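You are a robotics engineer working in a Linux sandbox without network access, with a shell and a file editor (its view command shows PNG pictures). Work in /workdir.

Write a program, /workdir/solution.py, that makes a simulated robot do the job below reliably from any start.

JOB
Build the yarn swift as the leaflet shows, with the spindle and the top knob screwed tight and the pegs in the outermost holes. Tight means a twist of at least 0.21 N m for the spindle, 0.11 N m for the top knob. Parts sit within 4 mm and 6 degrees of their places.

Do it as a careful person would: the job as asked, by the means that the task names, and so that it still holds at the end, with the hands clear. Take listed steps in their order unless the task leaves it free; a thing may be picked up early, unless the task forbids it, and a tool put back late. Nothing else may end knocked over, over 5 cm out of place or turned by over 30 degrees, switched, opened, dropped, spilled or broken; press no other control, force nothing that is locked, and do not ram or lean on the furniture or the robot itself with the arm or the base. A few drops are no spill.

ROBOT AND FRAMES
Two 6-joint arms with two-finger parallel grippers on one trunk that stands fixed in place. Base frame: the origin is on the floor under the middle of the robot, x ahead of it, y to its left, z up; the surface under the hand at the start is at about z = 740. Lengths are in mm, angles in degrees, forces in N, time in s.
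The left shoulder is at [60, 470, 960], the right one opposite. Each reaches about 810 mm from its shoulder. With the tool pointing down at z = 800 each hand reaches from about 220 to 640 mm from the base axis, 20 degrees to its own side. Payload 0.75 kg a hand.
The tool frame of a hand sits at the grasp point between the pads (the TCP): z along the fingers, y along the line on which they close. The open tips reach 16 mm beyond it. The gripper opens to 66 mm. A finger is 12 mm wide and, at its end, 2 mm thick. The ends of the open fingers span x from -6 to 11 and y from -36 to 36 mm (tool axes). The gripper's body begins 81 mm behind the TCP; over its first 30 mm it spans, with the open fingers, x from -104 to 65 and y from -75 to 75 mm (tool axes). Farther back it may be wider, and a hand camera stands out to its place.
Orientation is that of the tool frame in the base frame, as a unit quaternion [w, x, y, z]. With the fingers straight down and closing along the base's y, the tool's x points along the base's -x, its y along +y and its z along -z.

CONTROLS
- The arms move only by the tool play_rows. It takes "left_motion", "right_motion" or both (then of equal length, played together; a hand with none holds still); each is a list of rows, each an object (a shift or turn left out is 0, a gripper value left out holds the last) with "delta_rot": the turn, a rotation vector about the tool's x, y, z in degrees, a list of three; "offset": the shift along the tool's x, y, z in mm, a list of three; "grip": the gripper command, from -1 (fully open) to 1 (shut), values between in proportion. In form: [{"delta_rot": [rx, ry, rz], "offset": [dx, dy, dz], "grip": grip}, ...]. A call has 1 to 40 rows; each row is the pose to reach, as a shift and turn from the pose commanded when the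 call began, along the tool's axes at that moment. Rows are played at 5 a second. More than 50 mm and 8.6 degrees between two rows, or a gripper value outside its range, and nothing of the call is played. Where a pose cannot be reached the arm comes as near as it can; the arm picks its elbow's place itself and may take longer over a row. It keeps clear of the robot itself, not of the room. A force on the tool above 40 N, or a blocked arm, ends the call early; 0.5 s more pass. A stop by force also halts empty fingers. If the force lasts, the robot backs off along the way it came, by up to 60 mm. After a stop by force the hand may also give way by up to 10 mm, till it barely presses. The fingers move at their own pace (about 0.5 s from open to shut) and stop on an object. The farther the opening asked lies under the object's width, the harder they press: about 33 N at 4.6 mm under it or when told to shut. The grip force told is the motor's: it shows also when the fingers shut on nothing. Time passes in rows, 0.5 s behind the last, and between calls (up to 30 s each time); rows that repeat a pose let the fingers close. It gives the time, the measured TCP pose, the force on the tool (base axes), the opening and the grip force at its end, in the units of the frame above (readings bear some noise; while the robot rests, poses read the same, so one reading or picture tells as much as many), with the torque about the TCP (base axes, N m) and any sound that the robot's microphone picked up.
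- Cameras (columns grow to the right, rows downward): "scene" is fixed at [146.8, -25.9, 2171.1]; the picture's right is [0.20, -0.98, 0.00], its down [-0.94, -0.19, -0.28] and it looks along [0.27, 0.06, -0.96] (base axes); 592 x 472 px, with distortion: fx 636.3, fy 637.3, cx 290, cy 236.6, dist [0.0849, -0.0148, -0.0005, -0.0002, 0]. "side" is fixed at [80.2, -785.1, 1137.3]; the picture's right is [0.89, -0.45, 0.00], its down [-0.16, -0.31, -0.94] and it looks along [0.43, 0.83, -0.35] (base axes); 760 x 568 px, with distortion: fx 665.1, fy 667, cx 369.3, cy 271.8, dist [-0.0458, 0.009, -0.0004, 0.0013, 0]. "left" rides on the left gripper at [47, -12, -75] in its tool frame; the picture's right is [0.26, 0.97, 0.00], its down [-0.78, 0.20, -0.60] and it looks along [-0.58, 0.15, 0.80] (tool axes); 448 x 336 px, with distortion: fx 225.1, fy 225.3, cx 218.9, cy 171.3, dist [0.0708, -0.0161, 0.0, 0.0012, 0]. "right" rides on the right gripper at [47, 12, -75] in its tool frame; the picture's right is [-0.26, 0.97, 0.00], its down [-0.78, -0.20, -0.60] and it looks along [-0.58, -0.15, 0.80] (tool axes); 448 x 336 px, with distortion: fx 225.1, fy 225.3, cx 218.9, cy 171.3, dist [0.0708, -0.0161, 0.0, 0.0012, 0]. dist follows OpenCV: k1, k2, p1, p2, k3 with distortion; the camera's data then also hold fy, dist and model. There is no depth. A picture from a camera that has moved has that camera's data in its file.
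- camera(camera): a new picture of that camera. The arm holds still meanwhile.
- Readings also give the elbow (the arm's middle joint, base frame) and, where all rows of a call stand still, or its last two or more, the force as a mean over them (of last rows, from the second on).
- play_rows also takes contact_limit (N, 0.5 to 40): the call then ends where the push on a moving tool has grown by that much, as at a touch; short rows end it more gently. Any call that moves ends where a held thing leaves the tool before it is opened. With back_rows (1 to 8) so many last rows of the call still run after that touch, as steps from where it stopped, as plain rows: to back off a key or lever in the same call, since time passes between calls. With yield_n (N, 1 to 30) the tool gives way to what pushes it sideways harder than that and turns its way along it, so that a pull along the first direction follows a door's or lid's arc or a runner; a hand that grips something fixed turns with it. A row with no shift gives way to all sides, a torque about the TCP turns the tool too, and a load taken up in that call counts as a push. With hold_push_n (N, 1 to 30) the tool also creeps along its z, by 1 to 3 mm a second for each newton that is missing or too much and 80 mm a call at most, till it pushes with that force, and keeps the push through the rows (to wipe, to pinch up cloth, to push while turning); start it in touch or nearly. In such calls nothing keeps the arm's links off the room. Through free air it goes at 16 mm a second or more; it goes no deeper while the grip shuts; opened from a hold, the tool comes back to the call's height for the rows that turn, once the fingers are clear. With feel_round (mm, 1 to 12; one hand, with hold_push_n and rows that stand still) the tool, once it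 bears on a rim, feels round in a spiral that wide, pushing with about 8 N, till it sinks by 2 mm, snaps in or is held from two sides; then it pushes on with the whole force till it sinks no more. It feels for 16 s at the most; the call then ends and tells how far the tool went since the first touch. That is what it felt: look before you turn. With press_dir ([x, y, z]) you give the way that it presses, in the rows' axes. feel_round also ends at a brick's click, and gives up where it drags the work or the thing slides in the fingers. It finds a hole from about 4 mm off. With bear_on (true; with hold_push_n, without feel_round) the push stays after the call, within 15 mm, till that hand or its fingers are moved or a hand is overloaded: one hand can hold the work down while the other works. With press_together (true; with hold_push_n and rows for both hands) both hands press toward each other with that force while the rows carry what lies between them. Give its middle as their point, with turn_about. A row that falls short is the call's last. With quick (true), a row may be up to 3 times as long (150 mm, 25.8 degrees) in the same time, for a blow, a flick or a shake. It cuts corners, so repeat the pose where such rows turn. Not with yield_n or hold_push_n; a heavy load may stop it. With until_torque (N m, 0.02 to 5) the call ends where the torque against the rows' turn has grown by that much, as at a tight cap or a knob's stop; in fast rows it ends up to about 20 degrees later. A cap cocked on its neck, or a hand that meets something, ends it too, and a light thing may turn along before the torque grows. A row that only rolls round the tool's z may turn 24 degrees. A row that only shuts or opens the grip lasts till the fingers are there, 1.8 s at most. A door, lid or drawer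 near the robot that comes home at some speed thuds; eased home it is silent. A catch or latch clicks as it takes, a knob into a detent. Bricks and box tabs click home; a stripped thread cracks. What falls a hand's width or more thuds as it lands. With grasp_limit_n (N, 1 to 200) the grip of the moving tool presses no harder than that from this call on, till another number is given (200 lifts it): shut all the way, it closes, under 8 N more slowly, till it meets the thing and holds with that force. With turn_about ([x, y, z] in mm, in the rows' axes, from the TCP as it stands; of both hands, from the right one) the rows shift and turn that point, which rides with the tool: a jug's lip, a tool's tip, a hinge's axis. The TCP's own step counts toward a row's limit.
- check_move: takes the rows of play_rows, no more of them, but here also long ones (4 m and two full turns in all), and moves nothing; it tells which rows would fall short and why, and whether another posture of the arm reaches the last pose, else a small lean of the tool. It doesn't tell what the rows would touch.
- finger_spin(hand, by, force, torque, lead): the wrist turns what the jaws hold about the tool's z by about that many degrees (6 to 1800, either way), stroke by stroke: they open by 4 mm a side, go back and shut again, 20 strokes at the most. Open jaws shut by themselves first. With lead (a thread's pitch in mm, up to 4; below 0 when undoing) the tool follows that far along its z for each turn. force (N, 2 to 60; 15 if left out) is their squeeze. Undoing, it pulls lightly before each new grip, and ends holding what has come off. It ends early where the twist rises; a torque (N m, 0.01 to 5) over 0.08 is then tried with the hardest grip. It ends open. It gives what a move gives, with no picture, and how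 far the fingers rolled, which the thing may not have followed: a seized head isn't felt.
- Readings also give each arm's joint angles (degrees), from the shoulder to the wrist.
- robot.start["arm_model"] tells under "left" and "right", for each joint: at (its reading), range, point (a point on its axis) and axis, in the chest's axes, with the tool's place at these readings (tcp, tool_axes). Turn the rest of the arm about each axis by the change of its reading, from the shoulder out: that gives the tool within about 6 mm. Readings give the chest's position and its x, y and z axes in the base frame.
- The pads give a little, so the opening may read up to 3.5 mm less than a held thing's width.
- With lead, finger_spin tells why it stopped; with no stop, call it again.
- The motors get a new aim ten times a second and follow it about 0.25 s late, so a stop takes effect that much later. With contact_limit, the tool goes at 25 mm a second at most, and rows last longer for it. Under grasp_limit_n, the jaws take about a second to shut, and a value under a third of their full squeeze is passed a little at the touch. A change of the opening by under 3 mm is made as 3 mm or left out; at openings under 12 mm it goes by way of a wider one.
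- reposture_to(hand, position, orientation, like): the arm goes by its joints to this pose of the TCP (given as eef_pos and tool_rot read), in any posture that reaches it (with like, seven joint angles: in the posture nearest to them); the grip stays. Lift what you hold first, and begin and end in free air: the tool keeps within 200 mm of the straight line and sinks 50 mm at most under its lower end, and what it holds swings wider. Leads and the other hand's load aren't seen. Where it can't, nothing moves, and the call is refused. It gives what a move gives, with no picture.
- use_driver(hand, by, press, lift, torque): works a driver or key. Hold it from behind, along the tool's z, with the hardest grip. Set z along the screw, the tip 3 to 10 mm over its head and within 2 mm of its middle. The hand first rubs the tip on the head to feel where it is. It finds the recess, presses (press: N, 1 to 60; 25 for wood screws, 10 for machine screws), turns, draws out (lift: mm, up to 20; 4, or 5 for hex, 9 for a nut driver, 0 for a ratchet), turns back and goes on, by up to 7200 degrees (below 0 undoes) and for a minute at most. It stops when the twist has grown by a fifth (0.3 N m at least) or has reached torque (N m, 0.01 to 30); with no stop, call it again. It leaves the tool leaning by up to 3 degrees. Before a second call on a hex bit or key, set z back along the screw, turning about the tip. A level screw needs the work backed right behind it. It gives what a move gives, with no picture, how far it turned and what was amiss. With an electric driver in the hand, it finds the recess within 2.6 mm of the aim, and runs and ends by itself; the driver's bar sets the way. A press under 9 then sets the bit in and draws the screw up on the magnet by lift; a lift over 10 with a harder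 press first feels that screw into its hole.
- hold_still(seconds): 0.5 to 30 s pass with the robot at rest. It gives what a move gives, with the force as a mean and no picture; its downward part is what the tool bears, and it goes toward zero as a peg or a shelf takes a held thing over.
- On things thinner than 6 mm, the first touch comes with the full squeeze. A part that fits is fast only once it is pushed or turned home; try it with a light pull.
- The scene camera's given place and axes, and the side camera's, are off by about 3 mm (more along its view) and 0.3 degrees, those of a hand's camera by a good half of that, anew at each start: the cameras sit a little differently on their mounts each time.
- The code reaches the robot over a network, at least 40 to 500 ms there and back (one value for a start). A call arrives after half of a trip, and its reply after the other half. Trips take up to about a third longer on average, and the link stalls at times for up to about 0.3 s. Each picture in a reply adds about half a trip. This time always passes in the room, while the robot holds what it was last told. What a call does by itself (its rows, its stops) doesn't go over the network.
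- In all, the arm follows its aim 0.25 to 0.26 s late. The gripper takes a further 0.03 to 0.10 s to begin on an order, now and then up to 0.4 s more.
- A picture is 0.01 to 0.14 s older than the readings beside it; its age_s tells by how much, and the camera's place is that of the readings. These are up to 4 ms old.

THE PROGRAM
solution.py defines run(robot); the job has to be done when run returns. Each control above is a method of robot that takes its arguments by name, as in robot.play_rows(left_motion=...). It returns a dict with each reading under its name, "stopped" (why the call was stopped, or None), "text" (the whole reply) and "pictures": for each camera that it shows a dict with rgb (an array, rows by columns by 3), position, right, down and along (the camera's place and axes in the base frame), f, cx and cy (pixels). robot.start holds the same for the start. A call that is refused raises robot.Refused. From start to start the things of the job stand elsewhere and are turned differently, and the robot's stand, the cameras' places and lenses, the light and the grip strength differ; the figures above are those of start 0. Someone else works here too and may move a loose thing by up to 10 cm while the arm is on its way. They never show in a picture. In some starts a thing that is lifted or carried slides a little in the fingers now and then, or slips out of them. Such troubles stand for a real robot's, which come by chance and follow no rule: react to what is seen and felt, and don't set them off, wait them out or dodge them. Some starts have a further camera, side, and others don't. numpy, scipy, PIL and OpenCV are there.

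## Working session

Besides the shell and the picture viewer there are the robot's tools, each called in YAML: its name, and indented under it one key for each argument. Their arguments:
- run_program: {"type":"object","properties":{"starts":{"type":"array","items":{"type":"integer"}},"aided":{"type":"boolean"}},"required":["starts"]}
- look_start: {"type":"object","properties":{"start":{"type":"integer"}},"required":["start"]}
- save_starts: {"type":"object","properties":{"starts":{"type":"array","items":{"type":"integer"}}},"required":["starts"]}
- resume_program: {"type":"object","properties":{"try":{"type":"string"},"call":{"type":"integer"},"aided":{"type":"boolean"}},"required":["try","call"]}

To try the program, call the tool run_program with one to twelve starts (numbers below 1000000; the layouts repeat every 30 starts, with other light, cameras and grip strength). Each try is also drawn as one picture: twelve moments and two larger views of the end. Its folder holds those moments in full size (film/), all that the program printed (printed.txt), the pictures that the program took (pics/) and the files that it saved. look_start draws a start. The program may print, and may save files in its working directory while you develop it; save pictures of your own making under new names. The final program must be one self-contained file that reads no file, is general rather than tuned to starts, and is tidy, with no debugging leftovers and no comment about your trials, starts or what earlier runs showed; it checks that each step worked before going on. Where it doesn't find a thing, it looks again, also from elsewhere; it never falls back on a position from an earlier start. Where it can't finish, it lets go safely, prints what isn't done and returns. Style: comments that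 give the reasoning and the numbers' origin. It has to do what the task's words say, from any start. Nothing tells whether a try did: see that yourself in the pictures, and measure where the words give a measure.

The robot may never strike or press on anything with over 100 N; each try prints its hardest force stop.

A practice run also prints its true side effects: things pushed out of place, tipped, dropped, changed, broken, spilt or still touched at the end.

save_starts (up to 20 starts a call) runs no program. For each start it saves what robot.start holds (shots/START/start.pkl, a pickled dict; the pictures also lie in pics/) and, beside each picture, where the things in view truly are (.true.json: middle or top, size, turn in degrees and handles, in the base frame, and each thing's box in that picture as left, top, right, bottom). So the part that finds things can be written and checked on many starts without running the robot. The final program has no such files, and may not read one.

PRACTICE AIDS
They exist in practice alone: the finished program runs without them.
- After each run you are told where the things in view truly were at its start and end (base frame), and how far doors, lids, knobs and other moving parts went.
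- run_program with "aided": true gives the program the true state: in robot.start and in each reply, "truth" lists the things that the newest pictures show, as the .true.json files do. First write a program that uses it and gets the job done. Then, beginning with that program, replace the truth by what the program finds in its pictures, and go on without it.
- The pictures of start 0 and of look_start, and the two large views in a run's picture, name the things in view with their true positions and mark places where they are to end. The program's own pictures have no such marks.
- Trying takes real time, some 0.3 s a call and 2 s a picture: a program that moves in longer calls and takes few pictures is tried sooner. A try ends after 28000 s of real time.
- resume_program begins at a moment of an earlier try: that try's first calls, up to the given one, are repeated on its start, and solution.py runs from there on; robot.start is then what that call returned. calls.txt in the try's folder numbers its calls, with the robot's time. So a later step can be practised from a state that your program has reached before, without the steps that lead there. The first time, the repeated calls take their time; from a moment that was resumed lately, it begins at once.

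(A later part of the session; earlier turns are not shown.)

```bash
cd /workdir && cat src/e_cell.py src/f_survey.py
```

```text
# ---------------------------------------------------------------- looking and moving

STILL = np.eye(4)
DECK_ITEMS = [(solid, STILL) for solid in DECK]


def tool_pose(place, yaw, lean=0.0):
    """The tool with its camera toward `yaw` + 180, its fingers leaning toward `yaw`."""
    return pose(place, rot(UP * yaw) @ rot([0, 180 - lean, 0]))


def grip_for(opening):
    return float(np.clip(1 - 2 * opening / FULL_OPENING, -1, 1))


class Cell:
    """The robot, its cameras and the things on the table."""

    def __init__(self, robot):
        self.robot, self.belief = robot, Belief()
        self.arms = [Arm(self.belief, robot.start, side) for side in ("left", "right")]
        self.left, self.right = self.arms
        self.cameras = {name: Frame(self.belief, None, camera_pose(picture), [3.5] * 3 + [0.3] * 3)
                        for name, picture in robot.start["pictures"].items() if name in ("scene", "side")}
        self.things, self.leaflets, self.clutter = [], [], []

    def other(self, arm):
        return self.right if arm is self.left else self.left

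    def call(self, control, **arguments):
        reply = getattr(self.robot, control)(**arguments)
        for arm in self.arms:
            arm.read(reply)
        return reply

    def known(self):
        return [thing for thing in self.things if thing.known]

    def view(self, name):
        picture = self.robot.camera(camera=name)["pictures"][name]
        if name in self.cameras:
            return View(picture, self.cameras[name])
        arm = self.left if name == "left" else self.right
        # The camera's place, with its mount averaged over all pictures, is a steadier reading of the tool's.
        arm.pictures += 1
        arm.mount = between(arm.mount, inverse(arm.chain(arm.joints)[0]) @ camera_pose(picture), 1 / arm.pictures)
        arm.joints = arm.solve(camera_pose(picture) @ inverse(arm.mount))
        arm.tool.attach(arm, arm.pose, [0.3] * 3 + [0.1] * 3)
        return View(picture, arm.camera)

    def screens(self, view):
        """What can hide a part in a picture."""
        items = DECK_ITEMS + self.leaflets
        for arm in self.arms:
            items += arm.finger_items(arm.tool.pose, arm.opening) if view.camera is arm.camera else arm.items()
        return items

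    def play(self, arm, commands, grip=None, **options):
        """Play commanded poses as rows, with more between them where a step is too long; returns the last reply."""
        poses = []
        for last, T in zip([arm.command] + commands, commands):
            mm, degrees = apart(last, T)
            count = int(max(mm / 48, degrees / 8.4)) + 1
            poses += [between(last, T, (i + 1) / count) for i in range(count)]
        for i in range(0, len(poses), 40):
            steps = [inverse(arm.command) @ T for T in poses[i:i + 40]]
            rows = [{"offset": D[:3, 3].tolist(), "delta_rot": rotvec(D[:3, :3]).tolist()} for D in steps]
            if grip is not None:
                rows[0]["grip"] = grip
            reply = self.call("play_rows", **{arm.side + "_motion": rows}, **options)
            arm.command = arm.command @ steps[-1]
            if reply["stopped"]:
                arm.resync()
                break
        return reply

    def follow(self, arm, path, grip=None, free=True, **options):
        """Move along joint readings, one to a row; a move through free air teaches the joints' lag."""
        commands, way = arm.commands(path)
        travel = np.abs(path[-1] - arm.joints)[:5].max()
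        reply = self.play(arm, commands, grip, **options)
        if free and not reply["stopped"]:
            arm.learn_lag(way, travel)
        return reply

    def standing(self, ignore=()):
        """All solids that no hand holds, the robot's arms apart."""
        things = [thing for thing in self.known() if thing not in ignore and all(thing is not a.held for a in self.arms)]
        return DECK_ITEMS + self.leaflets + self.clutter + [item for thing in things for item in thing.items()]

    def obstacles(self, arm, ignore=()):
        return Bodies(self.standing(ignore) + (self.other(arm).items() if arm else []))

    def room(self, arm, q, opening, load, obstacles, limit, table=True):
        """The clearance of the hand, forearm and load (solids posed in the tool's frame) at joint readings q."""
        T = arm.chain(q + arm.state[:6])[0]
        moving = Bodies(arm.hand_items(T, opening) + arm.link_items(q)[1:] + [(s, T @ at) for s, at in load])
        return moving.gap(obstacles, min(limit, moving.low[:, 2].min() - TABLE_Z) if table else limit)

    def route(self, arm, goal, opening):
        """Joint readings, one to a row, to `goal`: straight in the joints, else by way of raised poses."""
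        obstacles, load, margin = self.obstacles(arm), arm.load(), 30
        ends = [max(1.0, self.room(arm, q, opening, load, obstacles, margin)) for q in (arm.joints, goal)]
        best = (-np.inf, None)
        for height in (0, 60, 130, 200, 270):
            corners = [arm.joints] + [arm.lifted(q, TABLE_Z + 100 + height) for q in (arm.joints, goal) if height] + [goal]
            path = arm.rows(corners, 0.6 if load else 1.0)
            places = np.array([arm.chain(q)[0][:3, 3] for q in [arm.joints] + path])
            # Near its ends a path may come as close to things as the ends themselves do.
            need = np.min([0.7 * end + 0.15 * np.linalg.norm(places[1:] - place, axis=1)
                           for end, place in zip(ends, places[[0, -1]])], 0).clip(0, margin)
            worst = min(self.room(arm, q, opening, load, obstacles, margin) / n for q, n in zip(path, need))
            if worst >= 1:
                return path
            best = max(best, (worst, path), key=first)
        if best[0] < 0.4:
            raise Trouble("no clear way for the %s hand" % arm.side)
        return best[1]

    def travel(self, arm, T, opening=None):
        goal = arm.reach(T)
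        if goal is None:
            raise Trouble("a pose is out of the %s hand's reach" % arm.side)
        path = self.route(arm, goal, max(arm.opening, opening or 0))
        arm.parked = False
        self.expect_free(self.follow(arm, path, grip_for(opening) if opening else None))

    def expect_free(self, reply):
        if reply["stopped"]:
            raise Trouble("a move was stopped: %s" % reply["stopped"])

    def line(self, arm, T, step):
        """Joint readings that take the tool straight to T, `step` mm to a row."""
        start = arm.pose
        mm, degrees = apart(start, T)
        count = int(max(mm / step, degrees / 5)) + 1
        path = [arm.reach(between(start, T, (i + 1) / count), -3) for i in range(count)]
        if any(q is None for q in path):
            raise Trouble("a line leaves the %s hand's reach" % arm.side)
        return path

    def glide(self, arm, T, step=15, within=None, free=True):
        """Move straight to T and, if asked, correct what friction has left till it is `within` so many mm."""
        for _ in range(4):
            self.expect_free(self.follow(arm, self.line(arm, T, step), free=free))
            mm, degrees = apart(arm.pose, T)
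            if within is None or max(mm, degrees) < within:
                break

    def press(self, arm, force):
        """Bear straight down with a force; with none, the joints are left slack within their friction."""
        self.expect_free(self.follow(arm, [arm.pressing(arm.joints, force)], free=False))

    def park(self, arm):
        """Draw the arm in beside its shoulder, out of the cameras' and the other arm's way."""
        if not arm.parked:
            outward = np.sign(arm.shoulder[1])
            self.travel(arm, tool_pose(arm.shoulder + [210, outward * 170, 110], outward * 39))
            arm.parked = True


# ---------------------------------------------------------------- finding the parts

def resting(kind, turn):
    """A shape turned by a rotation vector and set down with its middle over the origin."""
    corners = np.vstack([solid.corners for solid in SHAPES[kind]]) @ rot(turn).T
    return pose(-(corners.min(0) + corners.max(0) * [1, 1, 0]) / [2, 2, 1], rot(turn))


# How each kind may lie, and after how many degrees of yaw it looks the same again.
ATTITUDES = {kind: [(STILL, 180)] for kind in BARS + ("peg block",)}
ATTITUDES.update({"spindle block": [(STILL, 90)], "washer": [(STILL, 1)], "spacer": [(STILL, 1)], "knob": [(STILL, 1)],
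                  "spindle": [(resting("spindle", [0, 90, 0]), 360)]})

class Table(Cell):
    """The cell with its parts, and the ways to find them."""

    def __init__(self, robot):
        super().__init__(robot)
        # Large things come first: what is found hides its place from the later searches.
        kinds = ("peg block", "spindle block", "light arm", "dark arm", "foot bar", "base bar",
                 "spindle", "washer", "washer", "spacer", "knob", "peg", "peg", "peg", "peg")
        self.things = [Thing(self.belief, kind) for kind in kinds]
        self.part = {thing.kind: thing for thing in self.things}
        self.washers, self.pegs = ([t for t in self.things if t.kind == kind] for kind in ("washer", "peg"))
        self.low = self.high = None

    def family(self, thing):
        """A thing and all that is set on it."""
        return [thing] + [kin for t in self.known() if t.parent is thing for kin in self.family(t)]

    def hidden(self, view, but=()):
        return self.screens(view) + [item for thing in self.known() if thing not in but for item in thing.items()]

    def measure_table(self, view):
        """The extent of the green top, as far as the picture shows it."""
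        plan = Plan(view, (100, -1000), (1200, 1000), self.screens(view), 5)
        green, seen = plan.layer(is_green(view.colour) * view.chance([TABLE], [WHITE, BLACK]), 0)
        # Its edges run along the base's axes: a row or column of the plan is on it if a sixth of it is green.
        rows, columns = (np.nonzero(green.sum(axis) > seen.sum(axis) / 6 + 3)[0] for axis in (1, 0))
        self.low, self.high = plan.cells[rows[0], columns[0]], plan.cells[rows[-1], columns[-1]]

    def find_leaflets(self, view):
        """A leaflet is a large white patch; the long side of it that faces the robot is its lower edge."""
        plan = Plan(view, self.low, self.high, self.hidden(view), 3)
        for patch in plan.patches(view.chance([WHITE, LIGHT], [TABLE]), 110 ** 2, 5):
            corners = cv2.approxPolyDP(cv2.convexHull(patch), 8, True)[:, 0].astype(float)
            sides = [sorted(side, key=lambda p: p[1]) for side in zip(corners, np.roll(corners, 1, 0))]
            sides = [(a, b) for a, b in sides if b[1] - a[1] > max(60, 2 * abs(b[0] - a[0]))]
            if sides:
                a, b = min(sides, key=lambda side: side[0][0] + side[1][0] - 0.5 * norm(side[1] - side[0]))
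                wedge = Solid([(x, y, z) for x, z in LEAFLET for y in (-12, norm(b - a) + 12)], WHITE, False)
                self.leaflets.append((wedge, pose([*a, TABLE_Z]) @ spin(heading(b - a) - 90)))

    def find_clutter(self, view):
        """Whatever else is on the table. One picture tells no height: anything but a small ring counts as tall."""
        plan = Plan(view, self.low + 8, self.high - 8, self.hidden(view), 3)
        for patch in plan.patches(view.chance([DARK, LIGHT, WHITE, BRASS, BLUE], [TABLE, BLACK]), 22 ** 2):
            size = cv2.minAreaRect(patch)[1]
            if min(size) > 15:
                height = 190 if max(size) > 52 else 20
                corners = [(x, y, TABLE_Z + z) for x, y in cv2.boxPoints(cv2.minAreaRect(patch)) for z in (0, height)]
                self.clutter.append((Solid(corners, TABLE, False), STILL))

    def put(self, thing, T, doubt):
        thing.lay(T, doubt)
        if thing.kind == "peg block" and not any(peg.known for peg in self.pegs):
            for peg, x in zip(self.pegs, BLOCK_PEGS):
                peg.attach(thing, T @ pose([x, 0, 8]), [0.4, 0.4, 0.1, 0.5, 0.5, 0])
                peg.known = True

    def find(self, view, thing, low=-np.inf, high=np.inf):
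        """Search a picture for a thing, by its colour and then its edges, wherever no known thing is."""
        low, high = np.maximum(low, self.low), np.minimum(high, self.high)
        screens = self.hidden(view, self.family(thing))
        plan = Plan(view, low, high, screens, 4.0 if thing.reach > 90 else 2.0)
        best, saved = (0.0, None), self.belief.save()
        for rest, period in ATTITUDES[thing.kind]:
            for score, T in plan.search(thing.solids[thing.kind == "knob":], rest, period, 3):
                if score > max(0.15, best[0]):
                    self.put(thing, T, 10)
                    self.belief.fit(view, self.family(thing), screens, (6, 4, 3, 3))
                    best = max(best, (score * thing.support, T), key=first)
                    self.note = getattr(self, "note", []) + [(score, thing.support, thing.pose)]
                    self.belief.restore(saved)
        if best[0] < 0.12:
            return False
        self.put(thing, best[1], 10)
        self.belief.fit(view, self.family(thing), screens, (6, 4, 3, 3))
        return True

    def shown(self, view):
        """The known things of which a picture may show something."""
        camera = inverse(view.camera.pose)
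        corner = math.atan(norm(view.size / 2 / view.focal)) + 0.1

        def in_view(thing):
            mid = apply(camera, thing.centre)
            return norm(mid) < thing.reach or math.acos(mid[2] / norm(mid)) < corner + math.asin(thing.reach / norm(mid))

        return [thing for thing in self.known() if in_view(thing)]

    def explain(self, view, groups, guesses=(), search=0, enough=0.6):
        """Fit a picture so that it shows each group of things; false, with nothing changed, if it doesn't.

        The fit starts from the belief and then from each guess (frames and their states) till it shows
        `enough` of every group's outline. With `search`, the first group may be so many pixels off.
        """
        screens, saved, best = self.screens(view), self.belief.save(), (0.4, None)
        for guess in [{}, *guesses]:
            for frame, state in guess.items():
                frame.state = state
            things = list(dict.fromkeys(self.shown(view) + sum(groups, [])))
            self.belief.fit(view, things, screens, (7, 5, 3, 3), groups[0], search)
            support = min(sum(t.seen for t in group) / max(12, sum(t.expected for t in group)) for group in groups)
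            LOG("explain", [(g[0].kind, round(sum(t.seen for t in g)), round(sum(t.expected for t in g))) for g in groups])
            best = max(best, (support, self.belief.save()), key=first)
            self.belief.restore(saved)
            if support >= enough:
                break
        if best[1]:
            self.belief.restore(best[1])
        SHOW(view, things, screens)
        return bool(best[1])

    def calibrate(self, arm):
        """Learn an arm's errors from its camera's pictures of the parts, in differing postures, high up."""
        inward, good = -np.sign(arm.shoulder[1]), 0
        # Each view: the arm's swing toward the middle, the distance out, the hand's turn and its lean.
        for swing, out, turn, lean in ((35, 300, 0, 0), (50, 380, 55, 0), (60, 450, -65, 0), (40, 470, 130, 10),
                                       (20, 350, 45, -15), (65, 340, -20, 15), (45, 400, 0, -20)):
            place = arm.shoulder + bearing(inward * swing) * out + UP * 50
            self.travel(arm, tool_pose(place, inward * (swing + turn), lean), FULL_OPENING)
            view = self.view(arm.side)
            things, screens, saved = self.shown(view), self.screens(view), self.belief.save()
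            # Six degrees of error are 24 px, and a roll moves the picture's corners as much again.
            for roll in (0, -4, 4) if good == 0 else (0,):
                arm.state[5] += roll
                self.belief.fit(view, things, screens, (14, 10, 7, 5, 3, 3), things, 36 if good < 2 else 16)
                seen, expected = sum(t.seen for t in things), sum(t.expected for t in things)
                self.note = (roll, round(seen), round(expected))
                if seen > 40 and seen > 0.55 * expected:
                    good += 1
                    break
                self.belief.restore(saved)
            LOG("calibrate", arm.side, self.note, arm.state[:9]); SHOW(view, things, screens)
            if good == 4:
                break
        if good < 2:
            raise Trouble("the %s hand's camera does not show the parts as expected" % arm.side)

    def survey(self):
        for arm in self.arms:
            self.park(arm)
        view = self.view("scene")
        self.measure_table(view)
        for thing in self.things:
            if thing.kind == "spindle":
                self.find_leaflets(view)       # before the small parts, which its figures could pass for
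            if not thing.known:
                self.note = []
                ok = self.find(view, thing)
                LOG("find", thing.kind, ok, [(round(float(a), 2), round(float(b), 2), P[:2, 3].round()) for a, b, P in self.note])
        self.find_clutter(view)
        SHOW(view, self.known(), self.screens(view))
        for arm in (self.right, self.left):
            self.calibrate(arm)
            self.park(arm)
```

```bash
cd /workdir && cat src/g_grips.py src/h_hands.py src/i_fits.py
```

```text
# ---------------------------------------------------------------- choosing grips

# How each kind is gripped: its width there, and the points (x, z) in it on which the pads may centre.
# A bar is taken just beside its notch: the fingers stay clear of the bar that crosses it, and the
# camera sees its middle.
BITES = {"base bar": (44, [(-38, 13)]), "foot bar": (44, [(-38, 13), (-48, 13)]),
         "dark arm": (34, [(-30, 10), (-42, 10)]), "light arm": (34, [(-33, 10), (-43, 10)]),
         "spindle": (29.5, [(0, 30)]), "spacer": (26, [(0, 11)]), "washer": (32, [(0, 4.5)]),
         "knob": (29.5, [(0, 18)]), "peg": (19, [(0, 109)])}
PAD_X, TIP_Z, TIP_HALF = 3.3, 16.0, 5.0        # the pad's middle line, the tip and half its width, tool axes
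LEANS = (0, 12, -12, 24, -24, 34, -34, 45, -45)
MOST_LEAN = 57
FLOOR_CELL = 5.0


def backed(T, distance):
    return T @ pose([0, 0, -distance])


def lean(T):
    return 180 - tilt(T)


@functools.lru_cache(None)
def grips(kind):
    """Tool poses in a part's frame. A round part may stand or lie, so it has them at every pitch."""
    width, bites = BITES[kind]
    height = max(solid.corners[:, 2].max() for solid in SHAPES[kind])
    pitches = LEANS if kind in BARS else sorted({wrap(a + turn) for a in LEANS for turn in (0, 90, 180, 270)})
    part, result = Bodies([(solid, STILL) for solid in SHAPES[kind]]), []
    for (x, z), pitch in itertools.product(bites, pitches):
        sin, cos = abs(math.sin(math.radians(pitch))), abs(math.cos(math.radians(pitch)))
        # The tips pass the bite by up to 9 mm, but stay 2 mm off any face that the part may rest on.
        faces = [(z if abs(pitch) < 90 else height - z, cos, sin), (np.inf if kind in BARS else width / 2, sin, cos)]
        depth = min([9] + [(far - 2 - TIP_HALF * across) / along for far, along, across in faces if along > 0.5])
        # The knob is turned as it is held, so it goes on the wrist's axis rather than the pad's middle.
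        T = tool_pose([x, 0, z], 0, pitch) @ pose([0 if kind == "knob" and pitch == 0 else -PAD_X, 0, depth - TIP_Z])
        if depth > -0.5 and Bodies([(solid, T) for solid in HAND_BODY]).gap(part, 5) >= 5:
            result.append(T)
    return result


def alike(thing, at):
    """Poses in which a part looks as it does at `at` and the jaws of its grips close level."""
    if thing.kind in BARS:
        turns = (0, 180)
    elif abs(at[2, 2]) > 0.7:
        turns = range(0, 360, 15)
    else:
        turns = heading(at[2]) + np.array([0, 180])
    return [at @ spin(turn) for turn in turns]


def matched(thing, at, model):
    """The pose, of those in which a part looks as it does at `at`, that is turned most like `model`."""
    M = at[:3, :3].T @ model[:3, :3]
    turn = heading([M[0, 0] + M[1, 1], M[1, 0] - M[0, 1]])
    return at @ spin(180 * round(turn / 180) if thing.kind in BARS else turn)


class Stance:
    """A part at one pose, and what it costs each hand to hold it there in each grip."""

    def __init__(self, cell, thing, at, rise=40, care=1, most_lean=MOST_LEAN):
        self.cell, self.thing, self.at, self.rise, self.care = cell, thing, at, rise, care
        self.copies, self.rated, self.obstacles = alike(thing, at), {}, cell.obstacles(None, [thing])
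        # The lean alone is a lower bound of the cost, which spares most of the work.
        leans = [min(lean(T @ grip) for T in self.copies[:2]) for grip in grips(thing.kind)]
        self.bounds = {(arm, i): care * (angle / 40) ** 2 for i, angle in enumerate(leans) for arm in cell.arms
                       if angle < most_lean}

    def hold(self, key):
        """The cost of a hand and grip (infinite if it won't do), and the part's pose as it is then turned."""
        if key not in self.rated:
            arm, grip = key[0], grips(self.thing.kind)[key[1]]
            solved = [(arm.solve(T @ grip), T) for T in self.copies if lean(T @ grip) < MOST_LEAN]
            solved = [((abs(q[3]) + abs(q[5])) / 400, T) for q, T in solved if q is not None]
            best = (np.inf, None)
            for twist, T in sorted(solved, key=first):
                if twist < best[0]:
                    best = min(best, (twist + self.strain(arm, T @ grip), T), key=first)
            self.rated[key] = (best[0] + self.bounds[key], best[1])
        return self.rated[key]

    def strain(self, arm, T):
        """More near the joints' limits and near other things, at T and on the ways in and out."""
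        joints = [arm.solve(aim) for aim in (T, raised(T, self.rise), backed(T, 60))]
        if any(q is None for q in joints):
            return np.inf
        spare = np.minimum(joints - JOINT_LOW, JOINT_HIGH - joints).min() - 3
        room, opening = 12, BITES[self.thing.kind][0] + 12
        for q in joints:
            if spare < 0 or room < 1.5:
                return np.inf
            room = self.cell.room(arm, q - arm.state[:6], opening, [], self.obstacles, room, False)
        return max(0, 1 - spare / 15) + 2 * (1 - room / 12) ** 2 if room >= 1.5 else np.inf

    def link(self, other, limit=np.inf):
        """The cheapest hand and grip that take the part from here to another stance: its cost and key."""
        best = (limit, None)
        for bound, key in sorted(((b + other.bounds[k], k) for k, b in self.bounds.items() if k in other.bounds), key=first):
            if bound < best[0] and self.hold(key)[0] + other.bounds[key] < best[0]:
                best = min(best, (self.hold(key)[0] + other.hold(key)[0], key), key=first)
        return best if best[1] else (np.inf, None)


class Floor:
    """A map of the table that tells how far each place is from the nearest of some solids or from its edge."""

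    def __init__(self, table, items, edge=0):
        self.low = table.low - 300
        free = np.zeros(np.int32((table.high + 300 - self.low) / FLOOR_CELL), np.uint8)
        (x0, y0), (x1, y1) = (self.cells(corner) for corner in (table.low - edge, table.high + edge))
        free[x0:x1, y0:y1] = 1
        for solid, T in items:
            cv2.fillConvexPoly(free, cv2.convexHull(self.cells(apply(T, solid.corners))[:, ::-1].copy()), 0)
        self.distance = cv2.distanceTransform(free, cv2.DIST_L2, 5) * FLOOR_CELL

    def cells(self, points):
        return np.round((points[..., :2] - self.low) / FLOOR_CELL).astype(np.int32)

    def room(self, places, outline):
        """For each place, the least distance of an outline's points when it is moved there."""
        i, j = np.moveaxis(self.cells(places[:, None, :2] + outline[:, :2]), -1, 0)
        return self.distance[i.clip(0, self.distance.shape[0] - 1), j.clip(0, self.distance.shape[1] - 1)].min(1)


def footprint(items):
    """Points 12 mm apart round the shadow of some solids."""
    hull = cv2.convexHull(np.vstack([apply(T, s.corners)[:, :2] for s, T in items]).astype(np.float32))[:, 0]
    return np.vstack([np.linspace(a, b, int(norm(b - a) / 12) + 1, endpoint=False) for a, b in zip(hull, np.roll(hull, 1, 0))])


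# ---------------------------------------------------------------- gripping and placing

class Moved(Trouble):
    """A part is not where the plan had it."""


class Hands(Table):
    """Taking parts up and setting them down."""

    def spots(self, thing, near, keep_out=()):
        """Free resting poses for a part, the roomiest of those near a place first, and no two much alike."""
        floor = Floor(self, self.standing([thing]) + list(keep_out))
        places = np.array([(x, y, TABLE_Z) for x in np.arange(250, self.high[0], 15) for y in np.arange(-400, self.high[1], 15)])
        rest, period = ATTITUDES[thing.kind][0]
        yaws = np.arange(0, period, 15 if thing.kind in BARS else 30)
        room = np.array([floor.room(places, footprint(thing.items(spin(yaw) @ rest))) for yaw in yaws])
        cost = np.where(room > 14, (1 - np.minimum(room, 45) / 45) ** 2 + np.linalg.norm((places - near)[:, :2], axis=1) / 400, np.inf)
        while cost.min() < np.inf:
            k, i = np.unravel_index(cost.argmin(), cost.shape)
            yield cost[k, i], pose(places[i]) @ spin(yaws[k]) @ rest
            cost[k, np.linalg.norm(places - places[i], axis=1) < 50] = np.inf

    def relay(self, start, goal, limit=np.inf, keep_out=()):
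        """The best stance on the table by way of which a part gets to its goal, if it costs under `limit`."""
        best, near = (limit, None), (start.at[:3, 3] + goal.at[:3, 3]) / 2
        for n, (cost, at) in enumerate(self.spots(start.thing, near, keep_out)):
            if cost >= best[0] or n > (40 if best[1] or limit < np.inf else 300):
                break
            stance = Stance(self, start.thing, at)
            cost += goal.link(stance, best[0] - cost)[0]
            if cost < best[0]:
                best = min(best, (cost + start.link(stance, best[0] - cost)[0], stance), key=first)
        return best[1]

    def look(self, arm, *wanted, search=0):
        """Fit what the hand camera shows; returns the picture and those of the wanted things that it fails to show."""
        view = self.view(arm.side)
        things, saved = self.shown(view), self.belief.save()
        self.belief.fit(view, things, self.screens(view), (7, 5, 3, 3), wanted, search)
        missing = [thing for thing in wanted if thing not in things or thing.support < 0.4]
        LOG("look", arm.side, [(t.kind, round(t.seen), round(t.expected)) for t in wanted]); SHOW(view, things, self.screens(view))
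        if missing:
            self.belief.restore(saved)
        return view, missing

    def sight(self, arm, thing):
        """Measure a part on the table from where the hand is; search the picture for it if it has been moved."""
        before = thing.centre
        if not thing.parent:
            thing.lay(thing.pose, 5)
        view, missing = self.look(arm, thing, search=16)
        if missing:
            raise Moved("the %s is not where it was" % thing.kind)
        LOG("sight", thing.kind, thing.centre - before)

    def set_jaws(self, arm, opening):
        self.expect_free(self.call("play_rows", **{arm.side + "_motion": [{"grip": grip_for(opening)}]}))

    def clasp(self, arm, thing):
        """Shut the jaws on a part, which centres it and squares it with the pads."""
        width = BITES[thing.kind][0]
        self.set_jaws(arm, 0)
        LOG("clasp", thing.kind, arm.opening)
        if not width - 5.5 < arm.opening < width + 2:
            raise Trouble("the %s is not between the jaws" % thing.kind)
        held = inverse(arm.pose) @ thing.pose
        across = held[:3, 1] if thing.kind in BARS else unit(np.cross(held[:3, 2], np.cross([0, 1, 0], held[:3, 2])))
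        square = np.degrees(np.cross(across, [0, np.sign(across[1]), 0]))
        held = nudge(held, np.r_[0, 0, 0, square], np.zeros(3))
        held[1, 3] = 0
        arm.tool.attach(arm, arm.pose, np.zeros(6))
        thing.attach(arm.tool, arm.pose @ held, [1.5, 0.5, 1.5, 1, 2.5, 1])
        arm.held = thing
        arm.lag_cov[1:3, 0, 0] += 0.3 ** 2

    def pick(self, stance, key):
        arm, thing, grip = key[0], stance.thing, grips(stance.thing.kind)[key[1]]
        turned = stance.hold(key)[1]

        def aim():
            return matched(thing, thing.pose, turned) @ grip

        self.park(self.other(arm))
        self.travel(arm, backed(aim(), 60), BITES[thing.kind][0] + 14)
        self.sight(arm, thing)
        self.glide(arm, backed(aim(), 25))
        self.sight(arm, thing)
        self.glide(arm, aim(), 8, 1.0)
        thing.state = thing.state @ inverse(thing.pose) @ matched(thing, thing.pose, turned)
        self.clasp(arm, thing)
        self.glide(arm, raised(arm.pose, stance.rise), 10)
        before = thing.state
        self.look(arm, thing)
        LOG("in hand", (thing.state - before)[:3, 3], rotvec(thing.state[:3, :3] @ before[:3, :3].T))

    def holding_at(self, arm, T):
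        """The tool's pose that has the held part at T."""
        return T @ inverse(arm.held.state)

    def miss(self, arm, T):
        return ((arm.pose @ arm.held.state)[:3, 3] - T[:3, 3])

    def release(self, arm, parent, T, sigma):
        thing = arm.held
        self.set_jaws(arm, BITES[thing.kind][0] + 9)
        arm.held = None
        thing.attach(parent, T, sigma)
        self.glide(arm, backed(arm.pose, 45), 10)

    def set_down(self, arm, goal):
        thing = arm.held
        self.travel(arm, self.holding_at(arm, raised(goal, 40)))
        thing.doubt([1, 0.2, 1, 0.3, 2, 0.3])
        self.look(arm, thing)
        self.glide(arm, self.holding_at(arm, raised(goal, 6)), 10, 1.5)
        self.glide(arm, self.holding_at(arm, raised(goal, -2.5)), 3)
        LOG("down", self.miss(arm, goal))
        self.release(arm, None, goal, [2, 2, 0.05, 0.02, 0.02, 1.5])
        self.sight(arm, thing)

    def fetch(self, thing, at, rise, care=2):
        """Get a part into a hand, in a grip that can set it at `at`; returns the arm and that pose as turned."""
        for _ in range(4):
            start, goal = Stance(self, thing, thing.pose), Stance(self, thing, at, rise, care)
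            cost, key = start.link(goal)
            # Setting a part down on the way is counted as 1.5.
            stance = self.relay(start, goal, cost - 1.5) if cost > 2.5 else None
            LOG("fetch", thing.kind, cost, key and (key[0].side, lean(start.hold(key)[1] @ grips(thing.kind)[key[1]])), stance and stance.at[:3, 3])
            if stance:
                key = start.link(stance)[1]
                self.pick(start, key)
                self.set_down(key[0], stance.hold(key)[1])
            elif key:
                self.pick(start, key)
                return key[0], goal.hold(key)[1]
        raise Trouble("no hand can take the %s to its place" % thing.kind)


def matched(thing, at, model):
    """The pose, of those in which a part looks as it does at `at`, that is turned most like `model`."""
    M = at[:3, :3].T @ model[:3, :3]
    turn = heading([M[0, 0] + M[1, 1], M[1, 0] - M[0, 1]])
    return at @ spin(180 * round(turn / 180) if thing.kind in BARS else turn)


# ---------------------------------------------------------------- fitting and screwing

STROKE = 150                           # the wrist's turn to either side; its range is 175


class Fitter(Hands):
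    """Putting parts into and onto one another."""

    def watch(self, arm, thing):
        """Measure a part that sits on the swift, and the swift, which the work on it may have shifted or turned."""
        base, dark = self.part["base bar"], self.part["dark arm"]
        base.doubt([2, 2, 0, 0, 0, 3])
        top = dark if dark.parent is base else base
        top.doubt([0, 0, 0, 0, 0, 3])
        guesses = [{top: top.state @ spin(angle)} for angle in (7, -7, 14, -14, 22, -22)]
        swift = [t for t in self.family(top) if t.kind in BARS]
        if not self.explain(self.view(arm.side), [swift, [thing]], guesses, 8):
            raise Trouble("the %s is not seen on the swift" % thing.kind)

    def over_axis(self, arm, thing, height, wrist):
        """Joint readings with the wrist's axis on an upright part's, `height` above its grip."""
        place = apply(thing.pose, [0, 0, BITES[thing.kind][1][0][1]]) + UP * (height + TIP_Z - 8)
        q = arm.reach(tool_pose(place, heading(place - arm.shoulder)), -3)
        if q is None:
            raise Trouble("the %s hand does not reach over the %s" % (arm.side, thing.kind))
        return np.r_[q[:5], wrist]

    def twist(self, arm, reply):
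        """The torque that the wrist puts on what it holds, its own friction included."""
        return -np.dot(reply[arm.side + "_torque"], arm.pose[:3, 2])

    def tighten(self, arm, torque, push):
        """Wind the soft wrist up in steps too small to overshoot, till it reads a torque twice running."""
        q, reading, held = arm.pressing(arm.joints, push), 0.0, 0
        for _ in range(25):
            reply = self.follow(arm, [q] * 2, free=False)
            self.expect_free(reply)
            reading = self.twist(arm, reply)
            LOG("tighten", reading, arm.joints[5], arm.solve(arm.command)[5], arm.opening, arm.pose[2, 3], reply[arm.side + "_contact_force"])
            held = held + 1 if reading >= torque else 0
            if held == 2 or abs(q[5]) > JOINT_HIGH[5]:
                break
            q[5] += arm.sense * max(0, torque + 0.04 - reading) / STIFFNESS[5]
        return held == 2

    def screw(self, arm, thing, seat, torque, push):
        """Run a part down its thread to a height over the base and tighten it, a stroke of the wrist at a time.

        The hand bears down as it turns, so that the table's friction holds the swift against the twist.
        """
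        width, start, end = BITES[thing.kind][0], -arm.sense * STROKE, arm.sense * STROKE
        heights, running = [], []
        for _ in range(16):
            self.expect_free(self.follow(arm, arm.rows([arm.joints, self.over_axis(arm, thing, 0, start)], 1.0)))
            thing.doubt([0, 0, 1.5, 0.3, 0.3, 0])
            self.watch(arm, thing)
            heights.append(thing.state[2, 3])
            aim = arm.truth(self.over_axis(arm, thing, 0, arm.joints[5]))[0]
            LOG("stroke", heights[-1], aim[:3, 3] - arm.place, self.part["base bar"].place)
            if apart(aim, arm.pose)[0] > 1.3:
                self.glide(arm, aim, within=1.0)
            self.set_jaws(arm, 0)
            if not width - 5.5 < arm.opening < width + 2:
                raise Trouble("the %s is not between the jaws" % thing.kind)
            q = arm.pressing(arm.joints, push / 2)
            self.press(arm, push / 2)
            reply = self.follow(arm, [np.r_[q[:5], a] for a in np.linspace(start, end, 39)[1:]], free=False, until_torque=0.12)
            LOG("rolled", arm.joints[5], self.twist(arm, reply), reply[arm.side + "_contact_force"])
            # While the thread runs freely the reading is friction, which doesn't count toward the twist.
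            if reply["stopped"] or self.twist(arm, reply) > np.median(running or [0.1]) + 0.12:
                tight = self.tighten(arm, torque + np.median(running or [0.1]), push)
            else:
                tight = running.append(self.twist(arm, reply))
            self.press(arm, 0)
            self.set_jaws(arm, width + 10)
            if tight:
                thing.doubt([0, 0, 1.5, 0.3, 0.3, 0])
                self.watch(arm, thing)
                LOG("tight at", thing.state[2, 3])
                if thing.state[2, 3] > seat + 2:
                    raise Trouble("the %s binds before its seat" % thing.kind)
                return
        raise Trouble("the %s does not come tight" % thing.kind)
```

```bash
cd /workdir && cat xlib.py x6.py x7.py dev_log.py build.py replay.py devtools.py; ls runs; ls runs/022_start6 runs/022_start6/pics | head -50
```

```text
def say(r):
    return [l for l in r["text"].split("\n") if not l.startswith(("left", "right", "chest"))]


def feel(c, arm, push=8, radius=4):
    r = c.play(arm, [arm.command] * 3, hold_push_n=push, feel_round=radius, press_dir=(arm.pose[:3, :3].T @ -UP).tolist())
    LOG("feel", r["stopped"], say(r))


def fit_on(c, arm, seat, entry, *refs):
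    thing = arm.held
    c.travel(arm, c.holding_at(arm, raised(seat(), entry + 28)))
    thing.doubt([1, 0.2, 1, 0.3, 2, 0.3])
    c.look(arm, thing)
    c.glide(arm, c.holding_at(arm, raised(seat(), entry + 12)), 8)
    c.look(arm, thing)
    for h in (7, 4, 2):
        h = min(h, c.miss(arm, raised(seat(), entry))[2] - 1)
        c.glide(arm, c.holding_at(arm, raised(seat(), entry + h)), 2)
        m = c.miss(arm, raised(seat(), entry))
        LOG("hover", h, m, rotvec((arm.pose @ thing.state)[:3, :3] @ seat()[:3, :3].T))
    c.glide(arm, c.holding_at(arm, raised(seat(), entry - 6)), 2)
    m = c.miss(arm, raised(seat(), entry))
    LOG("entry", m)
    if m[2] > -3:
        feel(c, arm)
        LOG("felt", c.miss(arm, raised(seat(), entry)))



def over(c, arm, thing, bite, yaw_hint=None):
    best = (np.inf,)
    for yaw in range(0, 360, 15):
        T = tool_pose(apply(thing.pose, [0, 0, bite]), yaw) @ pose([0, 0, 9 - TIP_Z])
        q = arm.solve(T)
        if q is not None:
            best = min(best, (abs(q[5]), yaw), key=first)
    return lambda: tool_pose(apply(thing.pose, [0, 0, bite]), best[1]) @ pose([0, 0, 9 - TIP_Z])


def twist(c, arm, **kw):
    before = arm.pose
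    r = c.call("finger_spin", hand=arm.side, **kw)
    arm.resync()
    LOG("spin", kw, say(r), arm.joints, arm.opening, r[arm.side + "_torque"], r[arm.side + "_contact_force"])
    LOG("moved", arm.pose[:3, 3] - before[:3, 3], rotvec(arm.pose[:3, :3] @ before[:3, :3].T))
    return r


def wind_back(c, arm, place, to=155):
    q = arm.joints.copy()
    q[5] = -arm.sense * to
    T = arm.truth(q)[0]
    T = tool_pose(place, heading(-T[:3, 0]))
    goal = arm.reach(T, -5)
    c.expect_free(c.follow(arm, arm.rows([arm.joints, goal], 1.0)))
    LOG("back", arm.pose[:3, 3] - place, arm.joints, arm.opening)


def roll(c, arm, by, step, **options):
    n = max(1, math.ceil(abs(by) / step))
    rows = [{"delta_rot": [0, 0, by * (i + 1) / n]} for i in range(n)]
    before, q = arm.pose, arm.joints
    r = c.call("play_rows", **{arm.side + "_motion": rows}, **options)
    arm.resync()
    LOG("roll", by, options, say(r), "j6", arm.joints[5] - q[5], "d", arm.pose[:3, 3] - before[:3, 3], arm.opening, r[arm.side + "_torque"], r[arm.side + "_contact_force"])
    return r


def wrist_to(c, arm, q, angle, grip=None, **options):
    """Command joints q with j6 going to `angle`."""
    start = arm.solve(arm.command)[5]
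    n = int(abs(angle - start) / options.pop("step", 22)) + 1
    steps = [inverse(arm.command) @ arm.chain(np.r_[q[:5], start + (angle - start) * (i + 1) / n])[0] for i in range(n)]
    rows = [{"offset": D[:3, 3].tolist(), "delta_rot": rotvec(D[:3, :3]).tolist()} for D in steps]
    before, j = arm.pose, arm.joints
    r = c.call("play_rows", **{arm.side + "_motion": rows}, **options)
    arm.command = arm.command @ steps[-1]
    if r["stopped"]:
        arm.resync()
    LOG("wrist", round(angle, 1), options, say(r), "j6", arm.joints[5], "d", arm.pose[:3, 3] - before[:3, 3], arm.opening, r[arm.side + "_torque"], r[arm.side + "_contact_force"])
    return r


def command(c, arm, q):
    r = c.play(arm, [between(arm.command, arm.chain(q)[0], s) for s in (0.5, 1)])
    LOG("command", arm.pose[:3, 3], r[arm.side + "_torque"], r[arm.side + "_contact_force"])


def refit(c, arm, root, wanted, angles):
    view = c.view(arm.side)
    saved, best = c.belief.save(), (-1,)
    things, screens = c.shown(view), c.screens(view)
    for a in angles:
        root.state = root.state @ spin(a)
        c.belief.fit(view, things, screens, (10, 7, 5, 3, 3))
        best = max(best, (sum(t.seen for t in wanted), a, c.belief.save()), key=first)
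        c.belief.restore(saved)
    c.belief.restore(best[2])
    LOG("refit", best[:2], root.place, heading(root.pose[:, 0])); SHOW(view, things, screens)


def stack(c, thing, parent, rel, entry, *refs, sink=3):
    arm, goal = c.fetch(thing, parent.pose @ rel, entry + 28)
    rel = inverse(parent.pose) @ goal
    seat = lambda: parent.pose @ rel
    fit_on(c, arm, seat, entry, *refs)
    c.glide(arm, c.holding_at(arm, raised(seat(), min(2, entry - 6))), 5)
    LOG("down", c.miss(arm, seat()))
    c.glide(arm, c.holding_at(arm, raised(seat(), -sink)), 3)
    LOG("seat", c.miss(arm, seat()))
    c.part["base bar"].doubt([1, 1, 0, 0, 0, 1])
    c.release(arm, parent, seat(), [.4, .4, 2, .5, .5, 2 if thing.kind in BARS else 0])
    c.look(arm, thing)
    LOG(thing.kind, thing.state[:3, 3], rotvec(thing.state[:3, :3]))


def turn_arms(c, arm, angle):
    base, dark, light = (c.part[k] for k in ("base bar", "dark arm", "light arm"))
    stance = Stance(c, light, light.pose)
    cost, key = min(((stance.hold(k)[0] + (k[0] is not arm) * 9, k) for k in stance.bounds), key=first)
    grip = inverse(light.pose) @ stance.hold(key)[1] @ grips("light arm")[key[1]]
    c.travel(arm, backed(light.pose @ grip, 60), 46)
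    c.look(arm, light, dark)
    c.glide(arm, light.pose @ grip, 8, 1.0)
    c.set_jaws(arm, 0)
    grip, start = inverse(light.pose) @ arm.pose, light.pose
    r = c.follow(arm, [arm.reach(start @ spin(a) @ grip, -3) for a in np.linspace(0, angle, int(abs(angle) / 4) + 1)[1:]])
    LOG("turned", r["stopped"], r[arm.side + "_torque"], r[arm.side + "_contact_force"], apart(arm.pose, start @ spin(angle) @ grip))
    c.set_jaws(arm, 44)
    dark.state = dark.state @ spin(angle)
    dark.doubt([.3, .3, 0, 0, 0, 3]); base.doubt([2, 2, 0, 0, 0, 3])
    c.glide(arm, backed(arm.pose, 60), 10)
    c.look(arm, light, dark)
    LOG("after", base.place, heading(base.pose[:, 0]), heading(dark.pose[:, 0]))
def run(robot):
    c = LOAD(robot, "/workdir/runs/018_start6/state_light.pkl", Hands)
    base, foot, spindle, dark, light, knob = (c.part[k] for k in ("base bar", "foot bar", "spindle", "dark arm", "light arm", "knob"))
    turn_arms(c, c.left, 45)
    stack(c, c.washers[0], base, pose([0, 0, 92]), 19)
    SAVE(c, "washer")
    arm, goal = c.fetch(knob, base.pose @ pose([0, 0, 108]), 30)
    rel = inverse(base.pose) @ goal
    seat = lambda: base.pose @ rel
    SAVE(c, "knobheld")
    c.travel(arm, c.holding_at(arm, raised(seat(), 30)))
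    c.look(arm, knob)
    c.glide(arm, c.holding_at(arm, raised(seat(), 14)), 8)
    c.look(arm, knob)
    for h in (9, 6, 4, 2, 0, -2, -4, -6, -8):
        c.glide(arm, c.holding_at(arm, raised(seat(), h)), 2)
        LOG("hover", h, c.miss(arm, seat()))
    c.look(arm, knob)
    SAVE(c, "knobon")
def run(robot):
    c = LOAD(robot, "/workdir/runs/020_start6/state_knobon.pkl", Fitter)
    base, foot, spindle, dark, light, knob = (c.part[k] for k in ("base bar", "foot bar", "spindle", "dark arm", "light arm", "knob"))
    arm = c.left
    c.press(arm, 3)
    q = arm.solve(arm.command)
    wrist_to(c, arm, q, -150, until_torque=0.15, step=15)
    c.press(arm, 0)
    c.set_jaws(arm, 40)
    knob.attach(base, base.pose @ pose([0, 0, 107.5]), [.3, .3, 1, 1, 1, 0]); arm.held = None
    c.watch(arm, knob)
    c.screw(arm, knob, 104, 0.18, 6)
    SAVE(c, "tight0")
    c.glide(arm, raised(arm.pose, 50))
    SAVE(c, "tight")
import pickle as _pickle, os as _os, time as _time, traceback as _tb
np.set_printoptions(precision=2, suppress=True, linewidth=220)
_DEV = {"n": 0, "clock": 0, "dir": ".", "calls": 0}


def LOG(*a):
    with open(_DEV["dir"] + "/log.txt", "a") as f:
        print("[%d %.0f]" % (_DEV["calls"], _DEV["clock"]), *[round(x, 2) if isinstance(x, float) else x for x in a], file=f)


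def SHOW(view, things, screens, scale=1.4):
    im = ((view.rgb[..., ::-1] / 255.) ** .75 * 255).astype(np.uint8)
    im = cv2.resize(im, None, fx=scale, fy=scale, interpolation=cv2.INTER_CUBIC)
    if things:
        o = Outline(view, things, screens)
        if len(o.owner):
            e, w = o.measure(view, 3)
            for p, r, w in zip(o.pixels, e, w):
                cv2.circle(im, tuple(np.round(((p + .5) * scale - .5) * 16).astype(int)), 12,
                           (0, 255, 0) if abs(r) < 1.3 and w > .3 else (0, 0, 255) if w > .3 else (255, 0, 255), -1, cv2.LINE_AA, 4)
    cv2.imwrite(_DEV["dir"] + "/fit%03d_%d.jpg" % (_DEV["calls"], _DEV["n"]), im)
    _DEV["n"] += 1


class Recorder:
    def __init__(self, robot):
        self._r, self.start, self.Refused = robot, robot.start, robot.Refused
        self._f = open("calls.pkl", "wb")
        _pickle.dump(robot.start, self._f)

    def __getattr__(self, name):
        def f(**kw):
            r = getattr(self._r, name)(**kw)
            _DEV["calls"] += 1
            _DEV["n"] = 0
            _DEV["clock"] = r.get("clock", _DEV["clock"])
            _pickle.dump((name, kw, r), self._f)
            self._f.flush()
            if r.get("stopped"):
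                LOG("STOPPED", name, r["stopped"])
            return r
        return f


def SAVE(c, name):
    r, c.robot = c.robot, None
    _pickle.dump(_flat(c), open(_DEV["dir"] + "/state_%s.pkl" % name, "wb"))
    c.robot = r
    LOG("SAVED", name, "after call", _DEV["calls"])


def _flat(c):
    import io

    class P(_pickle.Pickler):
        def persistent_id(self, o):
            if isinstance(o, type) and globals().get(o.__name__) is o:
                return o.__name__

        def reducer_override(self, o):
            if not isinstance(o, type) and globals().get(type(o).__name__) is type(o) and type(o).__name__ != "Rotation":
                return object.__new__, (type(o),), o.__dict__
            return NotImplemented
    f = io.BytesIO()
    P(f).dump((_DEV["calls"], c.__dict__))
    return f.getvalue()


def LOAD(robot, path, cls):
    import io

    class U(_pickle.Unpickler):
        def persistent_load(self, name):
            return globals()[name]
    c = object.__new__(cls)
    _DEV["calls"], d = U(io.BytesIO(_pickle.load(open(path, "rb")))).load()
    c.__dict__.update(d)
    c.robot = robot
    return c


_run = run


def run(robot):
    t = _time.process_time()
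    try:
        _run(robot if type(robot).__name__ == "Replay" else Recorder(robot))
    except Exception:
        LOG(_tb.format_exc())
        print(_tb.format_exc()[-600:])
    LOG("cpu", _time.process_time() - t)
import glob,sys
def text(dev=()):
    return ''.join(open(f).read() for f in sorted(glob.glob('/workdir/src/[a-z]_*.py'))).rstrip()+'\n'+''.join('\n\n'+open('/workdir/'+d).read() for d in dev)
if __name__=='__main__':
    open('/workdir/solution.py','w').write(text(sys.argv[1:])); open('/workdir/lib.py','w').write(text(sys.argv[1:]))
"""Offline: feed a run's recorded replies to the current lib. usage: replay.py rundir"""
import sys,pickle,os,shutil,lib
def records(d):
    f=open(d+'/calls.pkl','rb'); out=[]
    while True:
        try: out.append(pickle.load(f))
        except EOFError: return out
class Replay:
    Refused=RuntimeError
    def __init__(s,d):
        r=records(d); s.start,s.calls,s.i=r[0],r[1:],0
    def __getattr__(s,name):
        def f(**kw):
            if s.i>=len(s.calls): raise SystemExit('end of record')
            n,k,r=s.calls[s.i]; s.i+=1; lib._DEV['calls']+=1; lib._DEV['n']=0; lib._DEV['clock']=r.get('clock',lib._DEV['clock'])
            if n!=name or k.get('camera')!=kw.get('camera'): raise SystemExit('diverged at %d: %s vs %s'%(s.i,n,name))
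            return r
        return f
if __name__=='__main__':
    shutil.rmtree('/workdir/off',ignore_errors=True); os.makedirs('/workdir/off'); lib._DEV['dir']='/workdir/off'
    lib.run(Replay(sys.argv[1]))
from lib import *
import pickle,json,glob
from mont import mont
np.set_printoptions(precision=2,suppress=True,linewidth=200)
def start(i): return pickle.load(open(f'/workdir/shots/{i}/start.pkl','rb'))
NAME={'swift base bar':'base bar','swift foot bar':'foot bar','thick washer':'washer','top knob':'knob','yarn peg':'peg'}
def truth(i):
    T={}
    for f in glob.glob(f'/workdir/shots/{i}/pics/*.true.json'):
        for t in json.load(open(f))['things']: T[(t['name'],tuple(t['centre']))]=t
    W=[]
    for t in T.values():
        k=NAME.get(t['name'],t['name'])
        if k=='swift arm': k='dark arm' if t['centre'][1]<50 else 'light arm'
        if k not in SHAPES: continue
        R=rot([0,0,t['yaw']])
        if k=='spindle' and t['tilt']>45: R=R@rot([0,t['tilt'],0])
        c=np.array(t['centre'])-R[:,2]*t['size'][2]/2
        W.append((k,pose(c,R)))
    return W
def drawfit(view,things,screens,scale=1.5,gamma=.7):
    im=((view.rgb[...,::-1]/255.)**gamma*255).astype(np.uint8); im=cv2.resize(im,None,fx=scale,fy=scale,interpolation=cv2.INTER_CUBIC)
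    if things:
        o=Outline(view,things,screens)
        if len(o.owner):
            e,w=o.measure(view,3)
            for p,r,w in zip(o.pixels,e,w):
                cv2.circle(im,tuple(np.round(((p+.5)*scale-.5)*16).astype(int)),12,(0,255,0) if abs(r)<1.3 and w>.3 else (0,0,255) if w>.3 else (255,0,255),-1,cv2.LINE_AA,4)
    return im

def loadpic(base):
    d=json.load(open(base+'.json')); d['rgb']=cv2.imread(base+'.png')[...,::-1].copy(); return d
def wire(im,view,items,scale,col=(0,255,255)):
    for s,T in items:
        C=apply(T,s.corners)
        for e in s.edges:
            P=np.linspace(C[e[0]],C[e[1]],8)
            if (apply(inverse(view.camera.pose),P)[:,2]>20).all(): cv2.polylines(im,[np.round(view.project(P)*scale).astype(np.int32)],False,col,1)
    return im
003_start0
004_start0
005_start0
005_start12
006_start0
007_start0
007_start10
007_start14
007_start27
008_start6
009_start6
010_start6
011_start6
012_start6
013_start6
014_start6
015_start6
016_start6
017_start6
018_start6
019_start6
020_start6
021_start6
022_start6
runs/022_start6:
calls.pkl
calls.txt
film
film.png
fit381_0.jpg
fit384_0.jpg
fit393_0.jpg
fit402_0.jpg
fit410_0.jpg
fit422_0.jpg
fit430_0.jpg
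fit466_0.jpg
log.txt
pics
printed.txt
solution.py

runs/022_start6/pics:
437_left.json
437_left.png
442_left.json
442_left.png
445_left.json
445_left.png
455_left.json
455_left.png
464_left.json
464_left.png
473_left.json
473_left.png
486_left.json
486_left.png
494_left.json
494_left.png
531_left.json
531_left.png
```

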